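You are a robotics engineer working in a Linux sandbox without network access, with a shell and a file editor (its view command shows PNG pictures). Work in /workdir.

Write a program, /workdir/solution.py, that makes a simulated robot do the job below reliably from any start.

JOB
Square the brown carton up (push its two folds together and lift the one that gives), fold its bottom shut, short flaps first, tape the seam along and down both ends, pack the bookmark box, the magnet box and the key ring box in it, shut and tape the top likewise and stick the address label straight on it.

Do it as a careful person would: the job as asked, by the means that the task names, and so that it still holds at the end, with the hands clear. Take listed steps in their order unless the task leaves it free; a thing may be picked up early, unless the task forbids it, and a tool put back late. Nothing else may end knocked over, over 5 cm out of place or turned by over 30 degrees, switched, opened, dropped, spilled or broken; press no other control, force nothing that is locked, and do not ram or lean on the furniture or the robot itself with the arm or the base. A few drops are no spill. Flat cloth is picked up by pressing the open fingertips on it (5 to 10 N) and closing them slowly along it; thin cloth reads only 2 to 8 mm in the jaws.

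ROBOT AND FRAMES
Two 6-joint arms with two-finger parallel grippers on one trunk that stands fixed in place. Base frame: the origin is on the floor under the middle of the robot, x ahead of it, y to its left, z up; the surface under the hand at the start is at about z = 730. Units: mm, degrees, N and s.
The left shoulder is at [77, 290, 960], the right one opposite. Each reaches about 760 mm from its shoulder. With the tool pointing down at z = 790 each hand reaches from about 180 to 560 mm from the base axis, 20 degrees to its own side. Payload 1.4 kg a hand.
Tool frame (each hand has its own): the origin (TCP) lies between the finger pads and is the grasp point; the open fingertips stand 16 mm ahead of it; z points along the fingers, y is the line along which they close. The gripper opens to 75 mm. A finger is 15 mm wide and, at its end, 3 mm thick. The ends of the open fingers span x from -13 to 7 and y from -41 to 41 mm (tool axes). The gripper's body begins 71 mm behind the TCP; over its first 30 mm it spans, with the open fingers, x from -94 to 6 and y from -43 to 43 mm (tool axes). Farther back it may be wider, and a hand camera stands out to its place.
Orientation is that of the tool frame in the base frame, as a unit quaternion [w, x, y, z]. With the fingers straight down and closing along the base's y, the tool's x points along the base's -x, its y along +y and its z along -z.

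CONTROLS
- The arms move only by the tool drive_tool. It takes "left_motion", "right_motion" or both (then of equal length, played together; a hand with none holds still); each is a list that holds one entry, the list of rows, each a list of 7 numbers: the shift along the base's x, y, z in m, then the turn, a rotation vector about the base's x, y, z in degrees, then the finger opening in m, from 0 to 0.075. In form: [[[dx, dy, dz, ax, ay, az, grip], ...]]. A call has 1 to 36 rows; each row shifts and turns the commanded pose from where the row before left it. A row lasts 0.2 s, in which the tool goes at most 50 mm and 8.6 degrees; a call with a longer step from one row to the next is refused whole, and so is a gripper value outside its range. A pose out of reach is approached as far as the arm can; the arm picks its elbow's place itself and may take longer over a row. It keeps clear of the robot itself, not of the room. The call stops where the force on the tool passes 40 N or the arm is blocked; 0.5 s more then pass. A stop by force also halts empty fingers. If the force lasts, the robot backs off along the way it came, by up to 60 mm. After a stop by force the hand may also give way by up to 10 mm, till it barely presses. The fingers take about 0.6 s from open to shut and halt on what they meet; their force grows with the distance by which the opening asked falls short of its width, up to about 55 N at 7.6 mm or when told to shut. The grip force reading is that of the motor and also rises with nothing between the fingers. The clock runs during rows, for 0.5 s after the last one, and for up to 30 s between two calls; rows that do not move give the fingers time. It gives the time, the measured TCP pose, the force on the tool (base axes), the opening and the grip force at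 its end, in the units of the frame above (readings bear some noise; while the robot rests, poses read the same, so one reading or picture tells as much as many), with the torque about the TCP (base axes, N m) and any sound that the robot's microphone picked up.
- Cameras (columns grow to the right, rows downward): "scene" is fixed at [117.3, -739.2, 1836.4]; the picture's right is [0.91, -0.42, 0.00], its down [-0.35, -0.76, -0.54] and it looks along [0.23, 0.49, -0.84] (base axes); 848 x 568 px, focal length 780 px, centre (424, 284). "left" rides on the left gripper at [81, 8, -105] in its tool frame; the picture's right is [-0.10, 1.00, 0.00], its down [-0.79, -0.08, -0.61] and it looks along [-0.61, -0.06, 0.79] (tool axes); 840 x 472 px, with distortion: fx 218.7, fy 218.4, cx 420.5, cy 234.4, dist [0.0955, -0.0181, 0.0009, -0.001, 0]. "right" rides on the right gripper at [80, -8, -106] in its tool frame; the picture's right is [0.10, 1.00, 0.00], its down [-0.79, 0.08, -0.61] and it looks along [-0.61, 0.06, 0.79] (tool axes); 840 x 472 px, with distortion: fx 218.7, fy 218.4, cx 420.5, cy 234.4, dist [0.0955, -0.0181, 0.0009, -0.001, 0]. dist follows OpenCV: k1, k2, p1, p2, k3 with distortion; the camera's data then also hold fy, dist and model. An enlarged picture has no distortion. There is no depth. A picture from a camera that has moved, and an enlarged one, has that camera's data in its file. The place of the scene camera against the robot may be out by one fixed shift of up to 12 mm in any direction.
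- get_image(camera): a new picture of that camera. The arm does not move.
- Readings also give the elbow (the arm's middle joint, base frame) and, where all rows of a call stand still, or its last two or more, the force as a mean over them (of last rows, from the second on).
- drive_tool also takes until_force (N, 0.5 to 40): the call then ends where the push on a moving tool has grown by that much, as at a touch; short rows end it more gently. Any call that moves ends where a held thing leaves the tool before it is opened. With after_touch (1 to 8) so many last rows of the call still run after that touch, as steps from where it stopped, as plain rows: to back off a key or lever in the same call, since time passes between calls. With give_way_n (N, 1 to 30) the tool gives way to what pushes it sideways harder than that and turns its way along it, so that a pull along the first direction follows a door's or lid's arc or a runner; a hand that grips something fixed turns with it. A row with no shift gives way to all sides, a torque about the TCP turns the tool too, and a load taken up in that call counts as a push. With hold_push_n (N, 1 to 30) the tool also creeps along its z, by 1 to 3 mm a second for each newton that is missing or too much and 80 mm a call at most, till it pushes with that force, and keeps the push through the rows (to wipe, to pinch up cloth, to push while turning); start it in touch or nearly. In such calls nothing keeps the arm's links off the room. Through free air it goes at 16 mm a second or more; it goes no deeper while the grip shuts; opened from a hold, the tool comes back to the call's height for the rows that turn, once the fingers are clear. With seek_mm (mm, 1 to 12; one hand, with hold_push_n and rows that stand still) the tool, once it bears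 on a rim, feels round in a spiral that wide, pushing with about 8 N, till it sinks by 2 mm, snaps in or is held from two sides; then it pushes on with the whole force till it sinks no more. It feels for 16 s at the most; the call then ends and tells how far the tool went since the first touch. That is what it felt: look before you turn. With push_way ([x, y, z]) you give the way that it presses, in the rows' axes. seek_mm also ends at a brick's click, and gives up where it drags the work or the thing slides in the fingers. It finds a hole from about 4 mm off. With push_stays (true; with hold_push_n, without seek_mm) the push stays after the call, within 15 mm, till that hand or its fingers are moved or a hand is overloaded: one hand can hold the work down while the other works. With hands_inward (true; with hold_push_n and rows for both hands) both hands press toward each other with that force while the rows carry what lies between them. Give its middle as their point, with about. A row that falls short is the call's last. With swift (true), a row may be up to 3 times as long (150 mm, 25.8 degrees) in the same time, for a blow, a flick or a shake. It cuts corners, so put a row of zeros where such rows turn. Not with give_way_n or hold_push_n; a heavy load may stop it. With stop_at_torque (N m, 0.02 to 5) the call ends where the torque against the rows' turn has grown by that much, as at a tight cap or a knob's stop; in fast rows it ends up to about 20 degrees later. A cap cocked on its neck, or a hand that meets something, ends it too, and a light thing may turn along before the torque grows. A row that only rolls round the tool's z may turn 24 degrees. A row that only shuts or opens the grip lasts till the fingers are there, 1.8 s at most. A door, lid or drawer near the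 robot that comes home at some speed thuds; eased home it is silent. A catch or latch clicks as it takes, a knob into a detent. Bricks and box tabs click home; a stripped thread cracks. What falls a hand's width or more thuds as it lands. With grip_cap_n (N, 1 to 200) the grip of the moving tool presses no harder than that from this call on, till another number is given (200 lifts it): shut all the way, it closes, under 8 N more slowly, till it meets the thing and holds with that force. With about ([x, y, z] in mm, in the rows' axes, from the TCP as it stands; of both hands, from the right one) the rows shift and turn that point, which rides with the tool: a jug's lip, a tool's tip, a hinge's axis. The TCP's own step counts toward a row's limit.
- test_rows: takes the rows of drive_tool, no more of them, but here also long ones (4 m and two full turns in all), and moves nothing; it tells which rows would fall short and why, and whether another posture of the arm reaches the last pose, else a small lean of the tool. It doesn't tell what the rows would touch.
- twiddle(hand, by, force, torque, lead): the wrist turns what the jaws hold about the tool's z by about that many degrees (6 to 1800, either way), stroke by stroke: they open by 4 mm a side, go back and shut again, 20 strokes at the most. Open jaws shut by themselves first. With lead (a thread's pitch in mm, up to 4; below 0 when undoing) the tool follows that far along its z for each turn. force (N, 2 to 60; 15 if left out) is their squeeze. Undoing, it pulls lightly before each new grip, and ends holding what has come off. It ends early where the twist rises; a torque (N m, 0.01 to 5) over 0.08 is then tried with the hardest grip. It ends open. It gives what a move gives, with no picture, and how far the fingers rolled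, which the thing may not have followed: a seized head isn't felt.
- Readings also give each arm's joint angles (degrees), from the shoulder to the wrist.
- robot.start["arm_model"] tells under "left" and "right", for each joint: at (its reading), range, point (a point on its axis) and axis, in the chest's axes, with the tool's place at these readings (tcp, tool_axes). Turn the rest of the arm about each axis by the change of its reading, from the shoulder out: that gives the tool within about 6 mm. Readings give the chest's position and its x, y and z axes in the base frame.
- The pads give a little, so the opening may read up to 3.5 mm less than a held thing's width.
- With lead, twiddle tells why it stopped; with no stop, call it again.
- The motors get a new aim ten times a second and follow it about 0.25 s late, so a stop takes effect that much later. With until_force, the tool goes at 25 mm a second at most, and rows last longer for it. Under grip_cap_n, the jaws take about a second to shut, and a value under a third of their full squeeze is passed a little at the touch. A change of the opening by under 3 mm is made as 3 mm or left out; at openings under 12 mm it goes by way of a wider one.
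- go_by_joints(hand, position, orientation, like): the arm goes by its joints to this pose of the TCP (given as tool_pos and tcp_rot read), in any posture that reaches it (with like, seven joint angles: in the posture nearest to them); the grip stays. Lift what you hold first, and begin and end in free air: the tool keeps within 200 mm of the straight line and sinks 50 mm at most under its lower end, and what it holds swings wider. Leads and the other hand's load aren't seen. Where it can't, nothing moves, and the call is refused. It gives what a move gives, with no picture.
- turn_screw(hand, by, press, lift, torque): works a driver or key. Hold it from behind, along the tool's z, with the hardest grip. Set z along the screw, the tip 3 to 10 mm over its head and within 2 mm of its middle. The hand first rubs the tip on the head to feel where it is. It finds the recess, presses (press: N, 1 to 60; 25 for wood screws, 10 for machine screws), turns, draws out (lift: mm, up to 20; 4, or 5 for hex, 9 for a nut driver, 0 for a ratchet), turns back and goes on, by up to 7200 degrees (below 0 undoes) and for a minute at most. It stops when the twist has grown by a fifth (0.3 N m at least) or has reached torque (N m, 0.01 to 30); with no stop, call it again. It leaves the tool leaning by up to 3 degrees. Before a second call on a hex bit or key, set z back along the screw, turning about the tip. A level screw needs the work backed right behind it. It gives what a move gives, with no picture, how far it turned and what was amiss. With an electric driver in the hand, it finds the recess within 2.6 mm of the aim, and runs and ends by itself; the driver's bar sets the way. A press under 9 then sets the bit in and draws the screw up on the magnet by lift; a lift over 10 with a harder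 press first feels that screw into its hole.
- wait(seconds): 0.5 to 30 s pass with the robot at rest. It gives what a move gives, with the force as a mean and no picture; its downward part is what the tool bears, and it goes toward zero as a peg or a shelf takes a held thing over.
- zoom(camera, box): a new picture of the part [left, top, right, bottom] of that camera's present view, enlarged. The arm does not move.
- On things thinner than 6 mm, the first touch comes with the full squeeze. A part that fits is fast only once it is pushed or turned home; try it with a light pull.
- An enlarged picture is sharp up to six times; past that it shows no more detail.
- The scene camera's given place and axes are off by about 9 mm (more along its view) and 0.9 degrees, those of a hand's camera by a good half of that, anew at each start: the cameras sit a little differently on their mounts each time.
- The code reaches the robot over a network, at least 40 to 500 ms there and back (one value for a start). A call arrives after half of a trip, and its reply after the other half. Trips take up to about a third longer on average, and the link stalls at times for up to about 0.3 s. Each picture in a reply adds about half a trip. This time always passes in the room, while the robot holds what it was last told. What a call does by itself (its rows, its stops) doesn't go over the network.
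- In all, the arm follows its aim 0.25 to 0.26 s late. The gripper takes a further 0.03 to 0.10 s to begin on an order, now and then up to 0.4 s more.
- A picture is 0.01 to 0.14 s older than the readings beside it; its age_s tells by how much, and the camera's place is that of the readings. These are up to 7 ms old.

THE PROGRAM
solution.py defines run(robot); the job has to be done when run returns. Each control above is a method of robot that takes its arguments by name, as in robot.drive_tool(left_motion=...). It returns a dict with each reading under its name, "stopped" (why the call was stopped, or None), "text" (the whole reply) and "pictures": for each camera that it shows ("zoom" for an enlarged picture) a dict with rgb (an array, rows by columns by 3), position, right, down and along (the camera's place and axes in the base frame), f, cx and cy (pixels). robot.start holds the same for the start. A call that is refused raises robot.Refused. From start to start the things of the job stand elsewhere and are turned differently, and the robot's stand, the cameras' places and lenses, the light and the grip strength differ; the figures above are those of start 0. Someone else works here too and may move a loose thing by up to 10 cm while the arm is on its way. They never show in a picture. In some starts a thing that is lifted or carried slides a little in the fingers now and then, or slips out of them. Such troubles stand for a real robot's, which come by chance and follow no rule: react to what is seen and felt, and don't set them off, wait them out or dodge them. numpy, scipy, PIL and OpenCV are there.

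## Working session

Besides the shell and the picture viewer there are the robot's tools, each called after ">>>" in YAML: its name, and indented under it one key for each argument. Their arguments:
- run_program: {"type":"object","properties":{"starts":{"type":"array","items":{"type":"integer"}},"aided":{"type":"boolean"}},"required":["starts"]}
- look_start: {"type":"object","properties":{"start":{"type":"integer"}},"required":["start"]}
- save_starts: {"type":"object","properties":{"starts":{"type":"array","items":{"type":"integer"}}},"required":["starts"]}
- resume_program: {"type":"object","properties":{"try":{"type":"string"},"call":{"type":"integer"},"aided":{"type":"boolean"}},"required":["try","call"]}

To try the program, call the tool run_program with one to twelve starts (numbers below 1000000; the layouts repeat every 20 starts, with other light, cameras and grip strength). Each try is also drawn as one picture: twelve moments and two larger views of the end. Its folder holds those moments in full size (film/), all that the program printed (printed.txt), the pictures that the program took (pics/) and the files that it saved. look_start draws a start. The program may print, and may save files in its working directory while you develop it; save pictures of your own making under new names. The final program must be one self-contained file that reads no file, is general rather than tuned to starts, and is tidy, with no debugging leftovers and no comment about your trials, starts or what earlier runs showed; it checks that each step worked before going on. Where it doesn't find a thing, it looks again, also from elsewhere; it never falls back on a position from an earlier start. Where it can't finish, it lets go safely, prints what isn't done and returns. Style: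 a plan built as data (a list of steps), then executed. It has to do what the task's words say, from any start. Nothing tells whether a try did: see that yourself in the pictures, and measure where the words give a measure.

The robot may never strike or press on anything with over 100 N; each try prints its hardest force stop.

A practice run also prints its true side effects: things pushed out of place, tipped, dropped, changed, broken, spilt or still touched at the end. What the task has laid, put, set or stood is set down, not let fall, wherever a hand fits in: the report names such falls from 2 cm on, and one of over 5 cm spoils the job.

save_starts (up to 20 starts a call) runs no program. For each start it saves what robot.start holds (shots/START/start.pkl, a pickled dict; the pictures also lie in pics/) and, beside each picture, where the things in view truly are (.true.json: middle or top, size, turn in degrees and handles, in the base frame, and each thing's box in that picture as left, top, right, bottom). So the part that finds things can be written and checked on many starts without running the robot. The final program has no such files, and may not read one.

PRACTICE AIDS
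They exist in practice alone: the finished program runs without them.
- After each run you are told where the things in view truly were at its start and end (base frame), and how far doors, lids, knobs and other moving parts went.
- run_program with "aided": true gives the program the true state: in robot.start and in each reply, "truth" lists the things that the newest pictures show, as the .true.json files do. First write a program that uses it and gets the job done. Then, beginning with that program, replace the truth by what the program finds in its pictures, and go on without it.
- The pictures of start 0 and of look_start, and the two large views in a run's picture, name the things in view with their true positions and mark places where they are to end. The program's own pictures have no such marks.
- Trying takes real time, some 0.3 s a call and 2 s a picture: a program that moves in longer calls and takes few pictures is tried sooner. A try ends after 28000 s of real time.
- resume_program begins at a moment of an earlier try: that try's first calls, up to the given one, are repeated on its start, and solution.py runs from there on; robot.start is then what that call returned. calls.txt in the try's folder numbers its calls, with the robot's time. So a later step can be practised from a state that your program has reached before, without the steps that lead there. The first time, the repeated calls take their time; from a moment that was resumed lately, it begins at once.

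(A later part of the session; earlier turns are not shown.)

```bash
cd /workdir; cat fin/d_things.py fin/e_find.py
```

```text
# ---------------------------------------------------------------- the things

def loop(*corners):
    return list(zip(corners, corners[1:] + corners[:1]))


def rectangle(x, y, half_x, half_y, z):
    return loop(*(vec(x + i * half_x, y + j * half_y, z) for i, j in ((1, 1), (1, -1), (-1, -1), (-1, 1))))


def circle(x, y, radius, z, parts=16):
    return loop(*(vec(x, y, z) + radius * rz(360 * k / parts)[:, 0] for k in range(parts)))


def cuboid(x, y, half_x, half_y, low, high):
    foot, top = rectangle(x, y, half_x, half_y, low), rectangle(x, y, half_x, half_y, high)
    return top + foot + [(a[0], b[0]) for a, b in zip(foot, top)]


@dataclass(frozen=True)
class Thing:
    """Something with a pose, edges to be seen and blocks to be kept clear of."""
    centre: np.ndarray
    rotation: np.ndarray
    spacing = 12

    @property
    def yaw(self):
        return wrap(heading(self.rotation[:, 1]) - 90)

    def at(self, x, y, z):
        return self.centre + self.rotation @ (x, y, z)

    def placed(self, spot, yaw):
        return replace(self, centre=at_height(spot, self.centre[2]), rotation=rz(yaw - self.yaw) @ self.rotation)

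    def varied(self, name, amount):
            return replace(self, centre=self.centre + amount * np.eye(3)["xyz".index(name)])
        if name == "yaw":
            return replace(self, rotation=rz(amount) @ self.rotation)
        return replace(self, rotation=self.rotation @ {"roll": rx, "pitch": ry, "turn": rz}[name](amount))

    def parts(self):
        return []

    def blocks(self):
        return [Block(self.at(*part.centre), self.rotation @ part.rotation, part.half) for part in self.parts()]

    def screens(self):
        """The blocks that hide what lies behind them."""
        return self.blocks()

    def edges(self):
        return []

    def sharp(self):
        """Which of the edges can be seen as such."""
        return np.ones(len(self.edges()), bool)


@dataclass(frozen=True)
class Unknown(Thing):
    """The space in which anything may stand before the robot has looked."""

    def parts(self):
        return [spanning((100, -900, 600), (1000, 330, 815)), spanning((-400, 330, 600), (1000, 1200, 880)),
                block(vec(490, -220, TABLE_Z) + ry(30) @ (60, 0, 150), ry(30), (60, 330, 160))]


@dataclass(frozen=True)
class Table(Thing):
    """Its origin is the near left corner of its top. Whatever stands beside it is given a wide berth."""
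    spacing = 30
    width = 1010

    def parts(self):
        return [spanning((0, -self.width, -40), (900, 0, 0)), spanning((-500, 10, -100), (420, 700, 45)),
                spanning((-500, 160, -100), (900, 900, 130)), spanning((-300, -self.width - 600, -100), (900, -self.width - 90, 130))]

    def screens(self):
        return []

    def edges(self):
        return [(vec(0, 0, 0), vec(520, 0, 0)), (vec(0, 0, 0), vec(0, -self.width, 0))]

    def overhang(self, points):
        """How far the outermost of the points lies beyond the near or the left edge."""
        local = (np.asarray(points) - self.centre) @ self.rotation
        return max(-local[:, 0].min(), local[:, 1].max())


@dataclass(frozen=True)
class Leaflet(Thing):
    """Its origin is the middle of its lower edge."""
    spacing = 25

    def parts(self):
        return [block(ry(30) @ (5, 0, 153), ry(30), (5, 212, 155)), spanning((60, -210, 0), (195, 210, 90))]

    def edges(self):
        return [(ry(30) @ (0, *a), ry(30) @ (0, *b)) for a, b in loop((210, 3), (210, 303), (-210, 303), (-210, 3))]


@dataclass(frozen=True)
class Feeder(Thing):
    """The label feeder. Its origin is the middle of the label, which sticks out toward -x."""
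    loaded: bool = True

    def parts(self):
        return [spanning((-30, -60, -75), (84, 60, -3))]

    def edges(self):
        return rectangle(0, 0, *LABEL_HALF, 0)


@dataclass(frozen=True)
class Box(Thing):
    size: tuple = ()

    def parts(self):
        return [block((0, 0, 0), np.eye(3), vec(*self.size) / 2)]

    def edges(self):
        length, width, height = vec(*self.size) / 2
        return cuboid(0, 0, length, width, -height, height)


@dataclass(frozen=True)
class Gun(Thing):
    """The tape gun as it lies on its side, with x toward its nose."""
    spacing = 9

    def parts(self):
        roll = [block(GUN_HUB, rz(turn), (52, 22, 29)) for turn in (0, 45, 90, 135)]
        return roll + [block((-82, -17, -3), np.eye(3), (68, 11, 18)), block((118, -36, 0), rz(-35), (44, 16, 29))]

    def screens(self):
        return []

    def edges(self):
        return (circle(*GUN_HUB[:2], 36.5, 25) + circle(*GUN_HUB[:2], 53, 24)
                + rectangle(-83, -17, 64, 10, 12) + circle(*GUN_ROLLER[:2], 11.5, 25, 6))


LABEL_HALF = (57, 38)
GUN_HUB, GUN_ROLLER = vec(45, 8, 0), vec(142, -51, 0)
GUN_BALLS = np.array([[*(GUN_HUB + 27 * rz(turn)[:, 0] + z * UP), 28] for turn in range(0, 360, 60) for z in (-6, 6)]
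                     + [[x, y, z, 15] for x, y in ((142, -51), (125, -32), (105, -20)) for z in (-15, 15)]
                     + [[x, -17, 0, 18] for x in range(-135, -10, 25)])

FLAP = 80
SIDES = ("far", "left", "near", "right")


@dataclass(frozen=True)
class Carton(Thing):
    """The carton. Its z points to the end that is worked on, its y to the left along the seam.

    shear is the angle between its walls (90 when square). flaps holds how far the four flaps at
    that end are folded in, under the same for all those at the other end.
    """
    shear: float = 90.0
    flaps: tuple = (0.0, 0.0, 0.0, 0.0)
    under: float = 0.0
    spacing = 16

    def flap(self, side):
        return self.flaps[SIDES.index(side)]

    def folded(self, **angles):
        return replace(self, flaps=tuple(angles.get(side, angle) for side, angle in zip(SIDES, self.flaps)))

    def varied(self, name, amount):
        if name in SIDES:
            return self.folded(**{name: self.flap(name) + amount})
        if name == "shear":
            return replace(self, shear=self.shear + amount).resting()
        return super().varied(name, amount).resting() if name == "pitch" else super().varied(name, amount)

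    def resting(self):
        """The same carton, set down on the table."""
        lowest = (np.reshape(self.edges(), (-1, 3)) @ self.rotation[2]).min()
        return replace(self, centre=at_height(self.centre, TABLE_Z - lowest + 1.7 * (self.under > 45 or self.rotation[2, 2] < 0.5)))

    def turned_about(self):
        """The same carton, seen with its left and right exchanged."""
        return replace(self, rotation=self.rotation @ rz(180), flaps=self.flaps[2:] + self.flaps[:2])

    def wall(self, side):
        """A wall's middle, its outward normal, the way along it, its half length and half height."""
        c, s = cos_sin(self.shear)
        sign = 1 if side in ("far", "left") else -1
        if side in ("far", "near"):
            return sign * vec(80 * s + 1.7, -80 * c, 0), sign * vec(1, 0, 0), sign * vec(0, 1, 0), 110 + 1.7 * s, 51
        along = vec(-80 * s - 1.7, 80 * c, 0)
        return sign * vec(0, 110 + 1.7 * s, 0), sign * vec(c, s, 0), sign * unit(along), norm(along), 47

    def flap_frame(self, side, angle=None, end=1):
        """The middle of a flap's hinge, and axes: out of the flap, along the hinge, up the flap."""
        middle, out, along, _, height = self.wall(side)
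        c, s = cos_sin((self.flap(side) if end > 0 else self.under) if angle is None else angle)
        up = c * end * UP - s * out
        return middle + end * height * UP, np.column_stack([np.cross(along, up), along, up])

    def on_flap(self, side, angle, reach, along=0.0, lift=0.0):
        """A point of a flap folded by that angle: from its hinge, to its left, and off its outer face."""
        hinge, frame = self.flap_frame(side, angle)
        return self.at(*(hinge + frame @ (lift, along, reach)))

    def parts(self):
        parts = []
        for side in SIDES:
            middle, _, along, half, height = self.wall(side)
            parts.append(block(middle, np.column_stack([np.cross(along, UP), along, UP]), (1.7, half, height)))
            for end in (1, -1):
                hinge, frame = self.flap_frame(side, end=end)
                parts.append(block(hinge + frame[:, 2] * FLAP / 2, frame, (1.7, half - 3.5, FLAP / 2)))
        return parts

    def edges(self):
        edges = []
        for side in SIDES:
            middle, _, along, half, _ = self.wall(side)
            edges.append((middle + half * along - 47 * UP, middle + half * along + 47 * UP))
            for end in (1, -1):
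                hinge, frame = self.flap_frame(side, end=end)
                edges += loop(*(hinge + frame @ (0, k * (half - 3.5), reach)
                                for k, reach in ((1, 0), (-1, 0), (-1, FLAP), (1, FLAP))))
        return edges

    def sharp(self):
        sharp = []
        for side, angle in zip(SIDES, self.flaps):
            sharp.append(self.shear > 25 or side in ("left", "right"))
            for bend in (angle, self.under):
                sharp += [bend > 25, True, bend < 88 or side in ("far", "near"), True]
        return np.array(sharp)


# ---------------------------------------------------------------- finding things in views

Fit = namedtuple("Fit", "thing match seen")
Fit.__doc__ = "A fitted thing, the share of its visible edges that the views bear out, and their length (mm)."


def edge_samples(thing, spacing=None):
    """For points along the thing's sharp edges: which edge each lies on, and how far along it."""
    edges = np.array(thing.edges())
    counts = np.maximum(1, np.round(np.linalg.norm(edges[:, 1] - edges[:, 0], axis=1) / (spacing or thing.spacing)))
    counts = counts.astype(int) * thing.sharp()
    return np.repeat(np.arange(len(edges)), counts), np.concatenate([(np.arange(n) + 0.5) / max(n, 1) for n in counts])


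def edge_points(thing, samples):
    edges = np.array(thing.edges())[samples[0]] @ thing.rotation.T + thing.centre
    return edges[:, 0] + (edges[:, 1] - edges[:, 0]) * samples[1][:, None], unit(edges[:, 1] - edges[:, 0])


def hidden(eye, points, blocks):
    """Which points lie behind one of the blocks."""
    if not blocks:
        return np.zeros(len(points), bool)
    solids = stacked(blocks)
    start = (eye - solids.centre)[:, None] @ solids.rotation
    way = unit(points - eye) @ solids.rotation + 1e-9
    half = np.maximum(solids.half - 1.5, 0.1)[:, None]
    a, b = (-half - start) / way, (half - start) / way
    entry, leave = np.minimum(a, b).max(-1), np.maximum(a, b).min(-1)
    return ((entry < leave) & (entry > 0) & (entry < np.linalg.norm(points - eye, axis=1) - 2.5)).any(0)


def in_picture(view, points, tangents):
    """Pixels of edge points, the edges' normals there, and pixels per mm along them."""
    pixels = view.pixels(points)
    along = view.pixels(points + tangents) - pixels + 1e-9
    return pixels, unit(along)[:, ::-1] * (1, -1), np.linalg.norm(along, axis=1)


def rough_fits(thing, views, others, spans, keep=4):
    """Tries all poses and shapes within the spans, coarsely. Gives the best few that differ."""
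    def steps(name, step):
        return step * np.arange(-(spans.get(name, 0) // step), spans.get(name, 0) // step + 1)

    size = np.linalg.norm(np.reshape(thing.edges(), (-1, 3)), axis=1).max()
    shifts = np.array([(x, y, 0) for x in steps("x", 7) for y in steps("y", 7)], "f4")
    names = [name for name in spans if name not in ("x", "y")]
    results = []
    for amounts in itertools.product(*(steps(name, min(6, 600 / size) if name == "yaw" else 6) for name in names)):
        shape = thing
        for name, amount in zip(names, amounts):
            shape = shape.varied(name, amount)
        points, tangents = edge_points(shape, edge_samples(shape, 1.6 * shape.spacing))
        screens, score = shape.screens(), np.zeros(len(shifts))
        for view in views:
            plain = ~hidden(view.centre, points, screens + (others if len(shifts) < 200 else []))
            normals = in_picture(view, points[plain], tangents[plain])[1]
            directions = np.round(np.degrees(np.arctan2(normals[:, 1], normals[:, 0])) / 22.5).astype(int) % 8
            moved = points[plain].astype("f4") + shifts[:, None]
            pixels = view.pixels(moved)
            shown = view.shows(moved, pixels)
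            cell = np.where(shown[..., None], pixels / 2 + 0.5, 0).astype(int)
            score += ((view.edge_maps[directions, cell[..., 1], cell[..., 0]] - 0.4) * shown).sum(1)
        results += [(score[i], replace(shape, centre=shape.centre + shifts[i])) for i in np.argsort(-score)[:12]]
    chosen, samples = [], edge_samples(thing, 4 * thing.spacing)
    for _, shape in sorted(results, key=lambda result: -result[0]):
        points = edge_points(shape, samples)[0]
        if all(np.linalg.norm(points - other, axis=1).max() > 17 for _, other in chosen):
            chosen.append((shape, points))
            if len(chosen) == keep:
                break
    return [shape for shape, _ in chosen]


def edge_offsets(view, pixels, normals, reach):
    """How far along its normal the best edge lies from each pixel, and how strong that is."""
    offsets = np.arange(-reach - 0.5, reach + 0.51, 0.5)
    grid = (pixels[:, None] + offsets[:, None] * normals[:, None]).astype("f4")
    sideways_ = (1.5 * normals[:, None, ::-1] * (1, -1)).astype("f4")
    slopes = (sum(cv2.remap(image, grid + k * sideways_, None, cv2.INTER_LINEAR) for k in (-1, 0, 1)) / 3
              for image in view.slopes)
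    strength = edge_strength(*slopes, normals[:, None, :1], normals[:, None, 1:])
    peaks = (strength[:, 1:-1] >= strength[:, :-2]) & (strength[:, 1:-1] >= strength[:, 2:])
    strength = strength[:, 1:-1] * peaks
    pick = (strength * np.exp(-(offsets[1:-1] / reach) ** 2 / 2)).argmax(1)
    return offsets[1:-1][pick], strength[np.arange(len(pick)), pick]


def refine(thing, views, others, names, reaches=(7, 6, 5, 4, 3, 3, 2.5, 2, 2)):
    """Draws the thing's edges onto those in the views, by varying the named values."""
    match = seen = 0
    for reach in reaches:
        samples = edge_samples(thing)
        points, tangents = edge_points(thing, samples)
        moved = [edge_points(thing.varied(name, 0.1), samples)[0] for name in names]
        screens, rows, found = thing.screens() + others, [], []
        for view in views:
            pixels, normals, scale = in_picture(view, points, tangents)
            use = view.shows(points, pixels) & (scale > 0.15) & ~hidden(view.centre, points, screens)
            if use.any():
                slopes = [((view.pixels(p[use]) - pixels[use]) * normals[use]).sum(1) / 0.1 for p in moved]
                rows.append(np.reshape(slopes, (len(names), use.sum())).T)
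                found.append(edge_offsets(view, pixels[use], normals[use], reach))
        if not rows:
            return Fit(thing, 0, 0)
        rows, (offset, strength) = np.vstack(rows), np.hstack(found)
        change = np.zeros(len(names))
        for _ in range(4):
            weight = strength ** 2 / (1 + ((offset - rows @ change) / (0.4 * reach)) ** 2)
            change = np.linalg.solve(rows.T @ (rows * weight[:, None]) + 0.05 * np.eye(len(names)), rows.T @ (weight * offset))
        for name, amount in zip(names, change):
            thing = thing.varied(name, amount)
        match, seen = float(np.mean(np.minimum(strength / 0.45, 1) ** 2)), len(offset) * thing.spacing
    return Fit(thing, match, seen)


def locate(thing, views, others, spans, free=()):
    """The best fit of a thing within the spans; the values named in free are only refined."""
    names = [*spans, *free]
    fits = [refine(rough, views, others, names) for rough in rough_fits(thing, views, others, spans)]
    return max(fits, key=lambda fit: (fit.match - 0.3) * fit.seen)


def colours_from_above(views, sheet):
    """Each view's colours on a level sheet, and where it looks down on that steeply enough."""
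    points = sheet_points(sheet)
    for view in views:
        colours, valid = view.sample(view.colours, points)
        valid &= unit(view.centre - points)[..., 2] > 0.5
        valid &= ~hidden(view.centre, points.reshape(-1, 3), ROBOT_BODY).reshape(valid.shape)
        yield view, colours, valid


def table_tints(views):
    """For each camera: how it renders the colour of the table."""
    sheet, tints = from_above(TABLE_Z, 10, 520, 310, 150, -650), {}
    for hand in HANDS:
        colours = np.vstack([c[valid] for view, c, valid in colours_from_above(views, sheet) if view.hand == hand])
        tints[hand] = np.median(colours[colours[:, 0] > np.median(colours[:, 0])], 0)
    return tints


def coloured(hue):
    """A test for one colour, given as its difference from the table's."""
    def likeness(colours):
        return np.clip(2 - 2.5 * np.linalg.norm(colours[..., 1:] - hue, axis=-1) / norm(hue), 0, 1)
    return likeness


def white_on_dark(colours):
    return np.clip(colours[..., 0] + 0.6, -0.7, 0.7) * coloured(vec(-0.14, -0.26))(colours)


def spot(views, tints, z, likeness, shapes, yaws, near=None, step=3):
    """Where shapes (outline and weight, the later ones on top) best cover a colour, seen from above."""
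    sheet = from_above(z, step)
    total = count = 0
    for view, colours, valid in colours_from_above(views, sheet):
        total, count = total + likeness(colours - tints[view.hand]) * valid, count + valid
    image, points = (total / np.maximum(count, 1)).astype("f4"), sheet_points(sheet)
    allowed = True if near is None else np.linalg.norm(points[..., :2] - near[:2], axis=-1) < 170
    radius = int(max(np.linalg.norm(np.array(outline)[:, 0, :2], axis=1).max() for outline, _ in shapes) / step) + 2

    def answer(yaw):
        kernel = np.zeros((2 * radius + 1,) * 2, "f4")
        for outline, weight in shapes:
            corners = radius - (np.array(outline)[:, 0] @ rz(yaw).T)[:, 1::-1] / step
            cv2.fillPoly(kernel, [np.round(corners * 8).astype("i4")], weight, shift=3)
        cover = cv2.filter2D(image, -1, kernel / kernel[kernel > 0].sum(), borderType=cv2.BORDER_CONSTANT) * allowed
        return float(cover.max()), points.reshape(-1, 3)[cover.argmax()], yaw

    return max(map(answer, yaws), key=lambda result: result[0])


BOXES = {"bookmark box": ((160, 42, 24), vec(-0.34, -0.05)),
         "magnet box": ((110, 55, 32), vec(-0.06, 0.17)),
         "key ring box": ((85, 52, 28), vec(0.18, -0.37))}
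TEAL = vec(-0.8, -0.25)
NEARBY = {"x": 7, "y": 7, "yaw": 6}


def find_box(name, views, tints, others, near=None, floor=TABLE_Z):
    size, hue = BOXES[name]
    shapes = [(rectangle(0, 0, size[0] / 2 + 12, size[1] / 2 + 12, 0), -0.5), (rectangle(0, 0, size[0] / 2, size[1] / 2, 0), 1)]
    cover, place, yaw = spot(views, tints, floor + 0.7 * size[2], coloured(hue), shapes, range(-90, 90, 6), near)
    box = Box(at_height(place, floor + size[2] / 2), rz(yaw), size)
    return locate(box, views, others, NEARBY) if cover > 0.2 else Fit(box, 0, 0)


def find_gun(views, tints, others, near=None):
    shapes = [(circle(*GUN_HUB[:2], 50, 0), -1), (circle(*GUN_HUB[:2], 36, 0), 1), (rectangle(-83, -17, 64, 13, 0), 1)]
    cover, place, yaw = spot(views, tints, TABLE_Z + 50, coloured(TEAL), shapes, range(-180, 180, 5), near)
    gun = Gun(at_height(place, TABLE_Z + 29), rz(yaw))
    return locate(gun, views, others, {"x": 14, "y": 14, "yaw": 8}) if cover > 0.2 else Fit(gun, 0, 0)


def find_feeder(views, tints, others, near=None):
    shapes = [(rectangle(25, 0, 59, 60, 0), -1.5), (rectangle(0, 0, *LABEL_HALF, 0), 1)]
    cover, place, yaw = spot(views, tints, TABLE_Z + 75, white_on_dark, shapes, range(-80, 81, 5), near)
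    feeder = Feeder(place, rz(yaw))
    return locate(feeder, views, others, NEARBY) if cover > 0.2 else Fit(feeder, 0, 0)


def find_leaflet(views, face):
    """Fits the leaflet's outline, starting from points on its face."""
    middle = np.median(face, 0)
    normal = np.linalg.svd(face - face.mean(0), full_matrices=False)[2][2]
    rotation = rz(wrap(heading(normal), 0, 180))
    foot = middle - rotation @ ry(30)[:, 2] * (middle[2] - TABLE_Z) / cos_sin(30)[0]
    options = [Leaflet(foot + rotation @ (0, shift, 0), rotation) for shift in range(-140, 141, 8)]
    fits = [refine(leaflet, views, ROBOT_BODY, (), (4,)) for leaflet in options]
    return refine(max(fits, key=lambda fit: fit.match).thing, views, ROBOT_BODY, ("x", "y", "yaw"))


def find_table(views, others):
    return locate(Table(vec(220, 250, TABLE_Z), np.eye(3)), views, others, {"x": 130, "y": 110, "yaw": 3})


def find_flat_carton(views, others, near=None):
    carton = Carton(vec(400, -240, 0) if near is None else near.centre, rz(0 if near is None else near.yaw) @ ry(-90), 2.0).resting()
    return locate(carton, views, others, {"x": 170, "y": 190, "yaw": 50} if near is None else {"x": 42, "y": 42, "yaw": 12})
```

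```bash
cd /workdir/dev; cat s1.py hook.py off.py k5.py bld dry2 Z L; ls
```

```text
Fixed = namedtuple("Fixed", "solids")
Fixed.blocks = lambda self: self.solids
POSES = {
    LEFT: [[43,43,50,55,123,38],[29,35,70,34,52,-52],[19,31,102,-16,20,-9],[50,19,155,-75,110,84],[39,35,62,70,82,-76],[-57,13,134,72,27,3],[20,39,60,75,67,58],[94,1,152,-72,158,-85],[15,-73,146,35,65,62]],
    RIGHT: [[36,42,71,76,156,94],[-35,14,153,-53,30,42],[-21,35,83,66,47,43],[36,39,75,78,122,-21],[-18,7,115,14,38,-100],[32,4,155,-73,121,33],[57,6,151,-42,158,-110],[37,48,45,58,111,38],[32,-54,165,-9,123,44]]}
SURVEY = {LEFT: [((290,230,1090),(360,170,730)), ((420,120,1100),(580,80,760)), ((300,60,1090),(330,-30,730))],
          RIGHT: [((300,-200,1100),(360,-170,730)), ((420,-300,1100),(560,-250,740)), ((300,-470,1090),(380,-520,730))]}
PARK = {LEFT: Aim(vec(200,500,1040), leaning(50,20), 75.), RIGHT: Aim(vec(200,-500,1040), leaning(-50,20), 75.)}
def run(robot):
    robot = spy(robot); rig = Rig(robot)
    rig.things['unknown'] = Fixed([spanning((100,-900,600),(1000,330,815)), spanning((-400,330,600),(1000,1200,880)), block(vec(490,-200,730)+ry(30)@(60,0,150),ry(30),(60,300,150))])
    views=[]; rig.travel(PARK)
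    for hand in HANDS:
        for q in POSES[hand]:
            rig.travel({hand: Aim(*forward(hand, vec(*q)), 75.)}); views.append(View(rig, hand))
        for eye, target in SURVEY[hand]:
            rig.travel({hand: viewpoint(rig, hand, vec(*target), vec(*eye))}); views.append(View(rig, hand))
        rig.travel({hand: PARK[hand]})
    t=time.process_time(); P=calibrate(rig, views); log('cpu',time.process_time()-t,len(P),P.min(0),P.max(0))
    for h in HANDS: m=rig[h].model; log(h,m.offsets,m.mount_at,m.flex*10)
    dump(rig,'rig.pkl')
    for a,eye in ((Aim(vec(380,60,930),leaning(-20,20),75.),vec(400,-220,1120)),(Aim(vec(380,60,930),leaning(-20,60,80),0.),vec(330,-220,1100))):
        if abs(robot.start['right_tool_pos'][0]*10)%3<1: break
        rig.travel({LEFT:a}); rig.travel({RIGHT:viewpoint(rig,RIGHT,vec(300,110,1080),eye)}); View(rig,RIGHT)


# ======================= DEV HOOKS =======================
import pickle, time, base64, zlib, traceback, copy, builtins, sys, types
np.set_printoptions(precision=1, suppress=True, linewidth=200)
_log = open('log.txt', 'w')
def log(*a): builtins.print(*a, file=_log, flush=True)
class Spy:
    def __init__(s, rb):
        s.rb, s.start, s.Refused, s.n, s.truth, s.r, s.pics = rb, rb.start, rb.Refused, 0, {}, rb.start, 0
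        s.note(rb.start)
    def note(s, r):
        for t in r.get('truth', []): s.truth[t['name'].replace('brown carton ', '')] = t
    def __getattr__(s, name):
        def call(**k):
            r = getattr(s.rb, name)(**k); s.n += 1; s.note(r)
            if name in ('get_image', 'zoom'): s.pics += 1; return r
            s.r = r
            extra = [l.split(';')[0][:110] for l in r['text'].split('\n') if l and not l.startswith(('left_', 'right_', 'time_s', 'chest', 'left joints', 'right joints'))]
            f = sys._getframe(1); names = []
            while f:
                if f.f_code.co_name not in ('send', '<lambda>', 'run', '<module>', 'follow') and 'solution' in f.f_code.co_filename: names.append(f'{f.f_code.co_name}:{f.f_lineno}' if f.f_code.co_name not in ('move', 'travel', 'grip', 'settle', 'feel_down') else f.f_code.co_name[0])
                f = f.f_back
            hs = [h for h in HANDS if h + '_motion' in k]
            def true(h):
                q = vec(*r[h + '_joint angles'])[[0, 1, 3, 4, 5, 6]]; p, R = forward(h, q + RIG[0][h].model.error(q)); return p + R @ TIP
            log(f'#{s.n}', '/'.join([n for n in names if len(n) > 1][:1] + [n for n in names if len(n) == 1][-1:]), *[f'{h[0].upper()}{true(h).round().astype(int).tolist()} F{np.round(r[h + "_contact_force"]).astype(int).tolist()} g{r[h + "_finger_gap"]:.0f}'.replace(', ', ',') for h in hs], s.state(), *(['>>'] + extra if extra else []))
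            return r
        return call
    def state(s):
        T = s.truth; f = lambda n: (f'{T[n]["now"]:.0f}' if n in T else '?')
        o = (f'c{np.round(s.carton()[0]).astype(int).tolist()}'.replace(', ', ',') + ' w' + f('left wall') if 'left wall' in T else '') + ''.join(' ' + e[0] + ':' + ','.join(f(f'{a} {e} flap') for a in ('left', 'right', 'front', 'back')) for e in ('bottom', 'top') if 'left wall' in T)
        o = o.replace('-0,', '0,').replace('-0 ', '0 ')
        if o == getattr(s, 'last', None): return ''
        s.last = o; return o
    def carton(s):
        T = s.truth
        if 'right wall' in T: return ((vec(*T['left wall']['centre']) + T['right wall']['centre']) / 2,)
        return (vec(*T['left wall']['centre']),)
RIG = []; SPY = []; _views = open('views.pkl', 'wb')
_rig_init, _view_init = Rig.__init__, View.__init__
def _ri(self, robot): _rig_init(self, robot); RIG[:] = [self]
def _vi(self, rig, hand):
    _view_init(self, rig, hand); self.number = SPY[0].pics
    pickle.dump(dict({k: v for k, v in self.__dict__.items() if k not in ('rgb', 'free_range')}, truth=dict(SPY[0].truth), call=SPY[0].n), _views); _views.flush()
Rig.__init__, View.__init__ = _ri, _vi
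class Pk(pickle.Pickler):
    def persistent_id(s, o):
        if isinstance(o, Spy): return 'robot'
        if isinstance(o, View): return 'view'
        if isinstance(o, type) and globals().get(o.__name__) is o and o.__module__ not in ('builtins', 'numpy'): return 'class ' + o.__name__
class Un(pickle.Unpickler):
    def persistent_load(s, i): return SPY[0] if i == 'robot' else None if i == 'view' else globals()[i[6:]]
def dump(o, name):
    with open(name, 'wb') as f: Pk(f).dump(o)
def undump(b):
    import io
    return Un(io.BytesIO(b)).load()
def spy(robot): SPY[:] = [Spy(robot)]; return SPY[0]
"""offline access to the final modules and to recorded runs"""
import sys,os,glob,types,json,pickle
os.makedirs('/tmp/off',exist_ok=True); os.chdir('/tmp/off')
_src=''.join(open(f).read() for f in sorted(glob.glob('/workdir/fin/[a-z]_*.py')))+open('/workdir/dev/hook.py').read()
mod=types.ModuleType('solution'); sys.modules['solution']=mod; exec(compile(_src,'/tmp/off/solution.py','exec'),mod.__dict__); open('/tmp/off/solution.py','w').write(_src)
globals().update({k:v for k,v in mod.__dict__.items() if not k.startswith('__')})
mod.Fixed=namedtuple('Fixed','solids'); mod.SPY[:]=[None]; mod._log=sys.stdout
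def rundir(r): return sorted(glob.glob(f'/workdir/runs/{r}' if '_' in r else f'/workdir/runs/{r}*'))[0] if r else sorted(glob.glob('/workdir/runs/*'),key=os.path.getmtime)[-1]
def obj(r,name): return undump(open(glob.glob(f'{rundir(r)}/{name}*')[0],'rb').read())
def metas(r):
    f=open(rundir(r)+'/views.pkl','rb'); o=[]
    while True:
        try: o.append(pickle.load(f))
        except EOFError: return o
def views_of(r,rig=None,pick=None):
    fs=[f for f in sorted(glob.glob(rundir(r)+'/pics/*.png'),key=lambda f:int(os.path.basename(f).split('_')[0])) if not os.path.basename(f).startswith('000')]
    M=metas(r); o=[]; fs=fs[len(fs)-M[-1]['number']:] if len(fs)>M[-1]['number'] and False else fs
    for k,m in enumerate(M):
        if pick is not None and k not in pick and k-len(M) not in pick: continue
        v=View.__new__(View); v.__dict__.update(m); v.file=fs[m['number']-1]; assert v.hand in v.file,(v.file,v.hand); v.rgb=cv2.imread(v.file)[...,::-1].copy()
        if rig: v.place(rig)
        o.append(v)
    return o
def save(im,n='a'): cv2.imwrite(f'/workdir/w/{n}.png',np.ascontiguousarray(im[...,::-1]))
def tile(ims,cols):
    ims=list(ims)+[np.zeros_like(ims[0])]*(-len(ims)%cols); return np.vstack([np.hstack(ims[i:i+cols]) for i in range(0,len(ims),cols)])
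def true_things(s):
    T={}
    for f in glob.glob(f'/workdir/shots/{s%20}/pics/*.true.json'):
        for t in json.load(open(f))['things']: T[t['name']]=t
    return T
from off import *
import time
def draw(v,things,others=()):
    im=(255*(v.rgb/255.)**.8).astype('u1')
    for t in things:
        P,_=edge_points(t,edge_samples(t,6)); ok=v.shows(P)&~hidden(v.centre,P,t.screens()+list(others))
        for x,y in v.pixels(P[ok]): cv2.circle(im,(int(round(x)),int(round(y))),0,(0,0,255),1)
    return im
if __name__=='__main__':
  o=[]
  for s in map(int,sys.argv[1:]):
    r=f'071_start{s}'; rig=obj(r,'rig'); V=views_of(r,rig,range(24)); T=V[-1].truth; t0=time.time(); tints=table_tints(V); S=V[9:12]+V[21:24]; line=f'{s}:'; things=[]
    def rep(n,f,c,yaw,per=180):
        global line; things.append(f.thing); line+=f' | {n[:4]} {(f.thing.centre-c)[:2]} {wrap(f.thing.yaw-yaw,0,per):.1f} m{f.match:.2f} {f.seen}'
    for n in BOXES: rep(n,find_box(n,S,tints,ROBOT_BODY),T[n]['centre'],T[n]['yaw'])
    g=T.get('teal tape gun') or true_things(s).get('teal tape gun'); rep('gun',find_gun(S,tints,ROBOT_BODY),g['centre'],g['yaw'],360)
    g=T['address label']; rep('label',find_feeder(S,tints,ROBOT_BODY),g['centre'],g['yaw']+90)
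    others=ROBOT_BODY+[b for t in things for b in t.blocks()]; g=T['inside']; t1=time.time()
    rep('cart',find_flat_carton(S,others),vec(*g['top'])+rz(g['yaw']+90)@(45,-80,0),g['yaw']+90); t2=time.time()
    rep('table',find_table(V[::2],others),0,0); print(line,f'{t1-t0:.0f} {t2-t1:.0f} {time.time()-t2:.0f}s')
    o+=[draw(V[k],things,ROBOT_BODY) for k in(11,23)]
  save(tile(o[:6],2))
#!/bin/bash
# bld [dev files...]: final modules (+ hook and dev files) -> solution.py
cd /workdir; if [ $# = 0 ]; then cat fin/[a-z]_*.py > solution.py; else (cat fin/[a-z]_*.py; cd dev; cat hook.py "$@") > solution.py; fi; python3 -m py_compile solution.py
#!/usr/bin/env python3
"""dry2 START: runs solution.py on a kinematic mock"""
import sys,os,traceback,time
sys.path.insert(0,'/workdir/dev')
from lay import *
class Mock:
    class Refused(Exception): pass
    def __init__(s,n):
        s.start=start(n); s.r=dict(s.start,text='',stopped=None); s.r.pop('pictures'); s.pose={h:(np.array(s.r[h+'_tool_pos']),quat2R(s.r[h+'_tcp_rot'])) for h in('left','right')}; s.rows=0
    def put(s,h,p,R):
        q,m=ik(h,p,R); s.pose[h]=p,R; s.r[h+'_tool_pos']=p; s.r[h+'_tcp_rot']=R2quat(R); s.r[h+'_joint angles']=np.insert(q,2,0)
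    def drive_tool(s,**k):
        s.r=dict(s.r,stopped=None)
        for h in('left','right'):
            if h+'_motion' not in k: continue
            rows=k[h+'_motion'][0]; p,R=s.pose[h]; assert 0<len(rows)<=36; s.rows+=len(rows)
            if 'until_force' in k: rows=rows[:max(1,len(rows)//2)]; s.r['stopped']="as much as was asked; on the row's line"
            for w in rows:
                assert np.linalg.norm(w[:3])<.0501 and np.linalg.norm(w[3:6])<8.61 and 0<=w[6]<=.075,w
                p=p+np.array(w[:3])*1000; R=rv(w[3:6])@R; s.r[h+'_finger_gap']=w[6]*1000
            s.put(h,p,R)
        return s.r
    def wait(s,**k): return s.r
    def get_image(s,camera): return dict(pictures=s.start['pictures'])
    def zoom(s,camera,box): return dict(pictures=dict(zoom=s.start['pictures']['scene']))
m=Mock(int(sys.argv[1])); os.makedirs('/tmp/dry',exist_ok=True); os.chdir('/tmp/dry'); t=time.time()
import types; mod=types.ModuleType('solution'); sys.modules['solution']=mod; g=mod.__dict__; g['DRY']=m; exec(compile(open('/workdir/solution.py').read(),'solution.py','exec'),g)
try: g['run'](m); print('dry ok',m.rows,'rows',round(time.time()-t),'s')
except Exception as e: print('DRY FAIL',repr(e)[:300],[(f.name,f.lineno) for f in traceback.extract_tb(e.__traceback__)][1:],m.rows,round(time.time()-t))
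#!/usr/bin/env python3
"""Z [kind] [cols] [scale] [slice] [run]: montage of one kind of picture of the last run"""
import sys,glob,os
from PIL import Image,ImageDraw
a=sys.argv[1:]+[None]*5
run=sorted(glob.glob('/workdir/runs/*'),key=os.path.getmtime)[-1] if not a[4] else glob.glob(f'/workdir/runs/{a[4]}*')[0]
fs=sorted(f for k in (a[0] or 'zoom').split(',') for f in glob.glob(f'{run}/pics/*{k}.png')); cols=int(a[1] or 3); sc=float(a[2] or .5)
fs.sort(key=lambda f:int(os.path.basename(f).split('_')[0]))
if a[3]: fs=fs[slice(*[int(y) if y else None for y in a[3].split(':')])]
W=int(848*sc); Hh=max(int(Image.open(f).height*W/Image.open(f).width) for f in fs); Hh=min(Hh,int(568*sc))
im=Image.new('RGB',(W*cols,Hh*((len(fs)+cols-1)//cols)))
for i,f in enumerate(fs):
    b=Image.open(f).convert('RGB'); k=min(W/b.width,Hh/b.height); b=b.resize((int(b.width*k),int(b.height*k)),Image.LANCZOS).point(lambda v:255*(v/255)**.8)
    ImageDraw.Draw(b).text((3,3),os.path.basename(f),fill=(255,255,0)); im.paste(b,((i%cols)*W,(i//cols)*Hh))
im.save('/workdir/w/a.png'); print(run,len(fs),im.size)
#!/bin/bash
d=$(ls -td /workdir/runs/* | head -1); cat $(find $d -name log.txt) | sed 's/the force on the tool changed by as much.*/F/; s/\.0,/,/g; s/\.0]/]/g' | cut -c1-${1:-220}
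L
Z
a1.py
a2.py
a3.py
an.py
ba.py
ba2.py
ba3.py
ba4.py
bld
c1.py
c10.py
c11.py
c2.py
c3.py
c4.py
c5.py
c6.py
c7.py
c8.py
c9.py
cam.py
dry
dry2
g1.py
g10.py
g11.py
g12.py
g13.py
g14.py
g15.py
g16.py
g2.py
g3.py
g4.py
g5.py
g6.py
g7.py
g8.py
g9.py
h1.py
hdr.py
hook.py
k1.py
k2.py
k3.py
k4.py
k5.py
kin.py
lay.py
lib.py
mk
mont.py
off.py
s1.py
t1.py
t10.py
t11.py
t12.py
t13.py
t14.py
t15.py
t16.py
t17.py
t18.py
t19.py
t2.py
t20.py
t21.py
t22.py
t23.py
t24.py
t25.py
t26.py
t27.py
t28.py
t29.py
t3.py
t30.py
t31.py
t32.py
t33.py
t34.py
t4.py
t5.py
t6.py
t7.py
t8.py
t9.py
u.py
```

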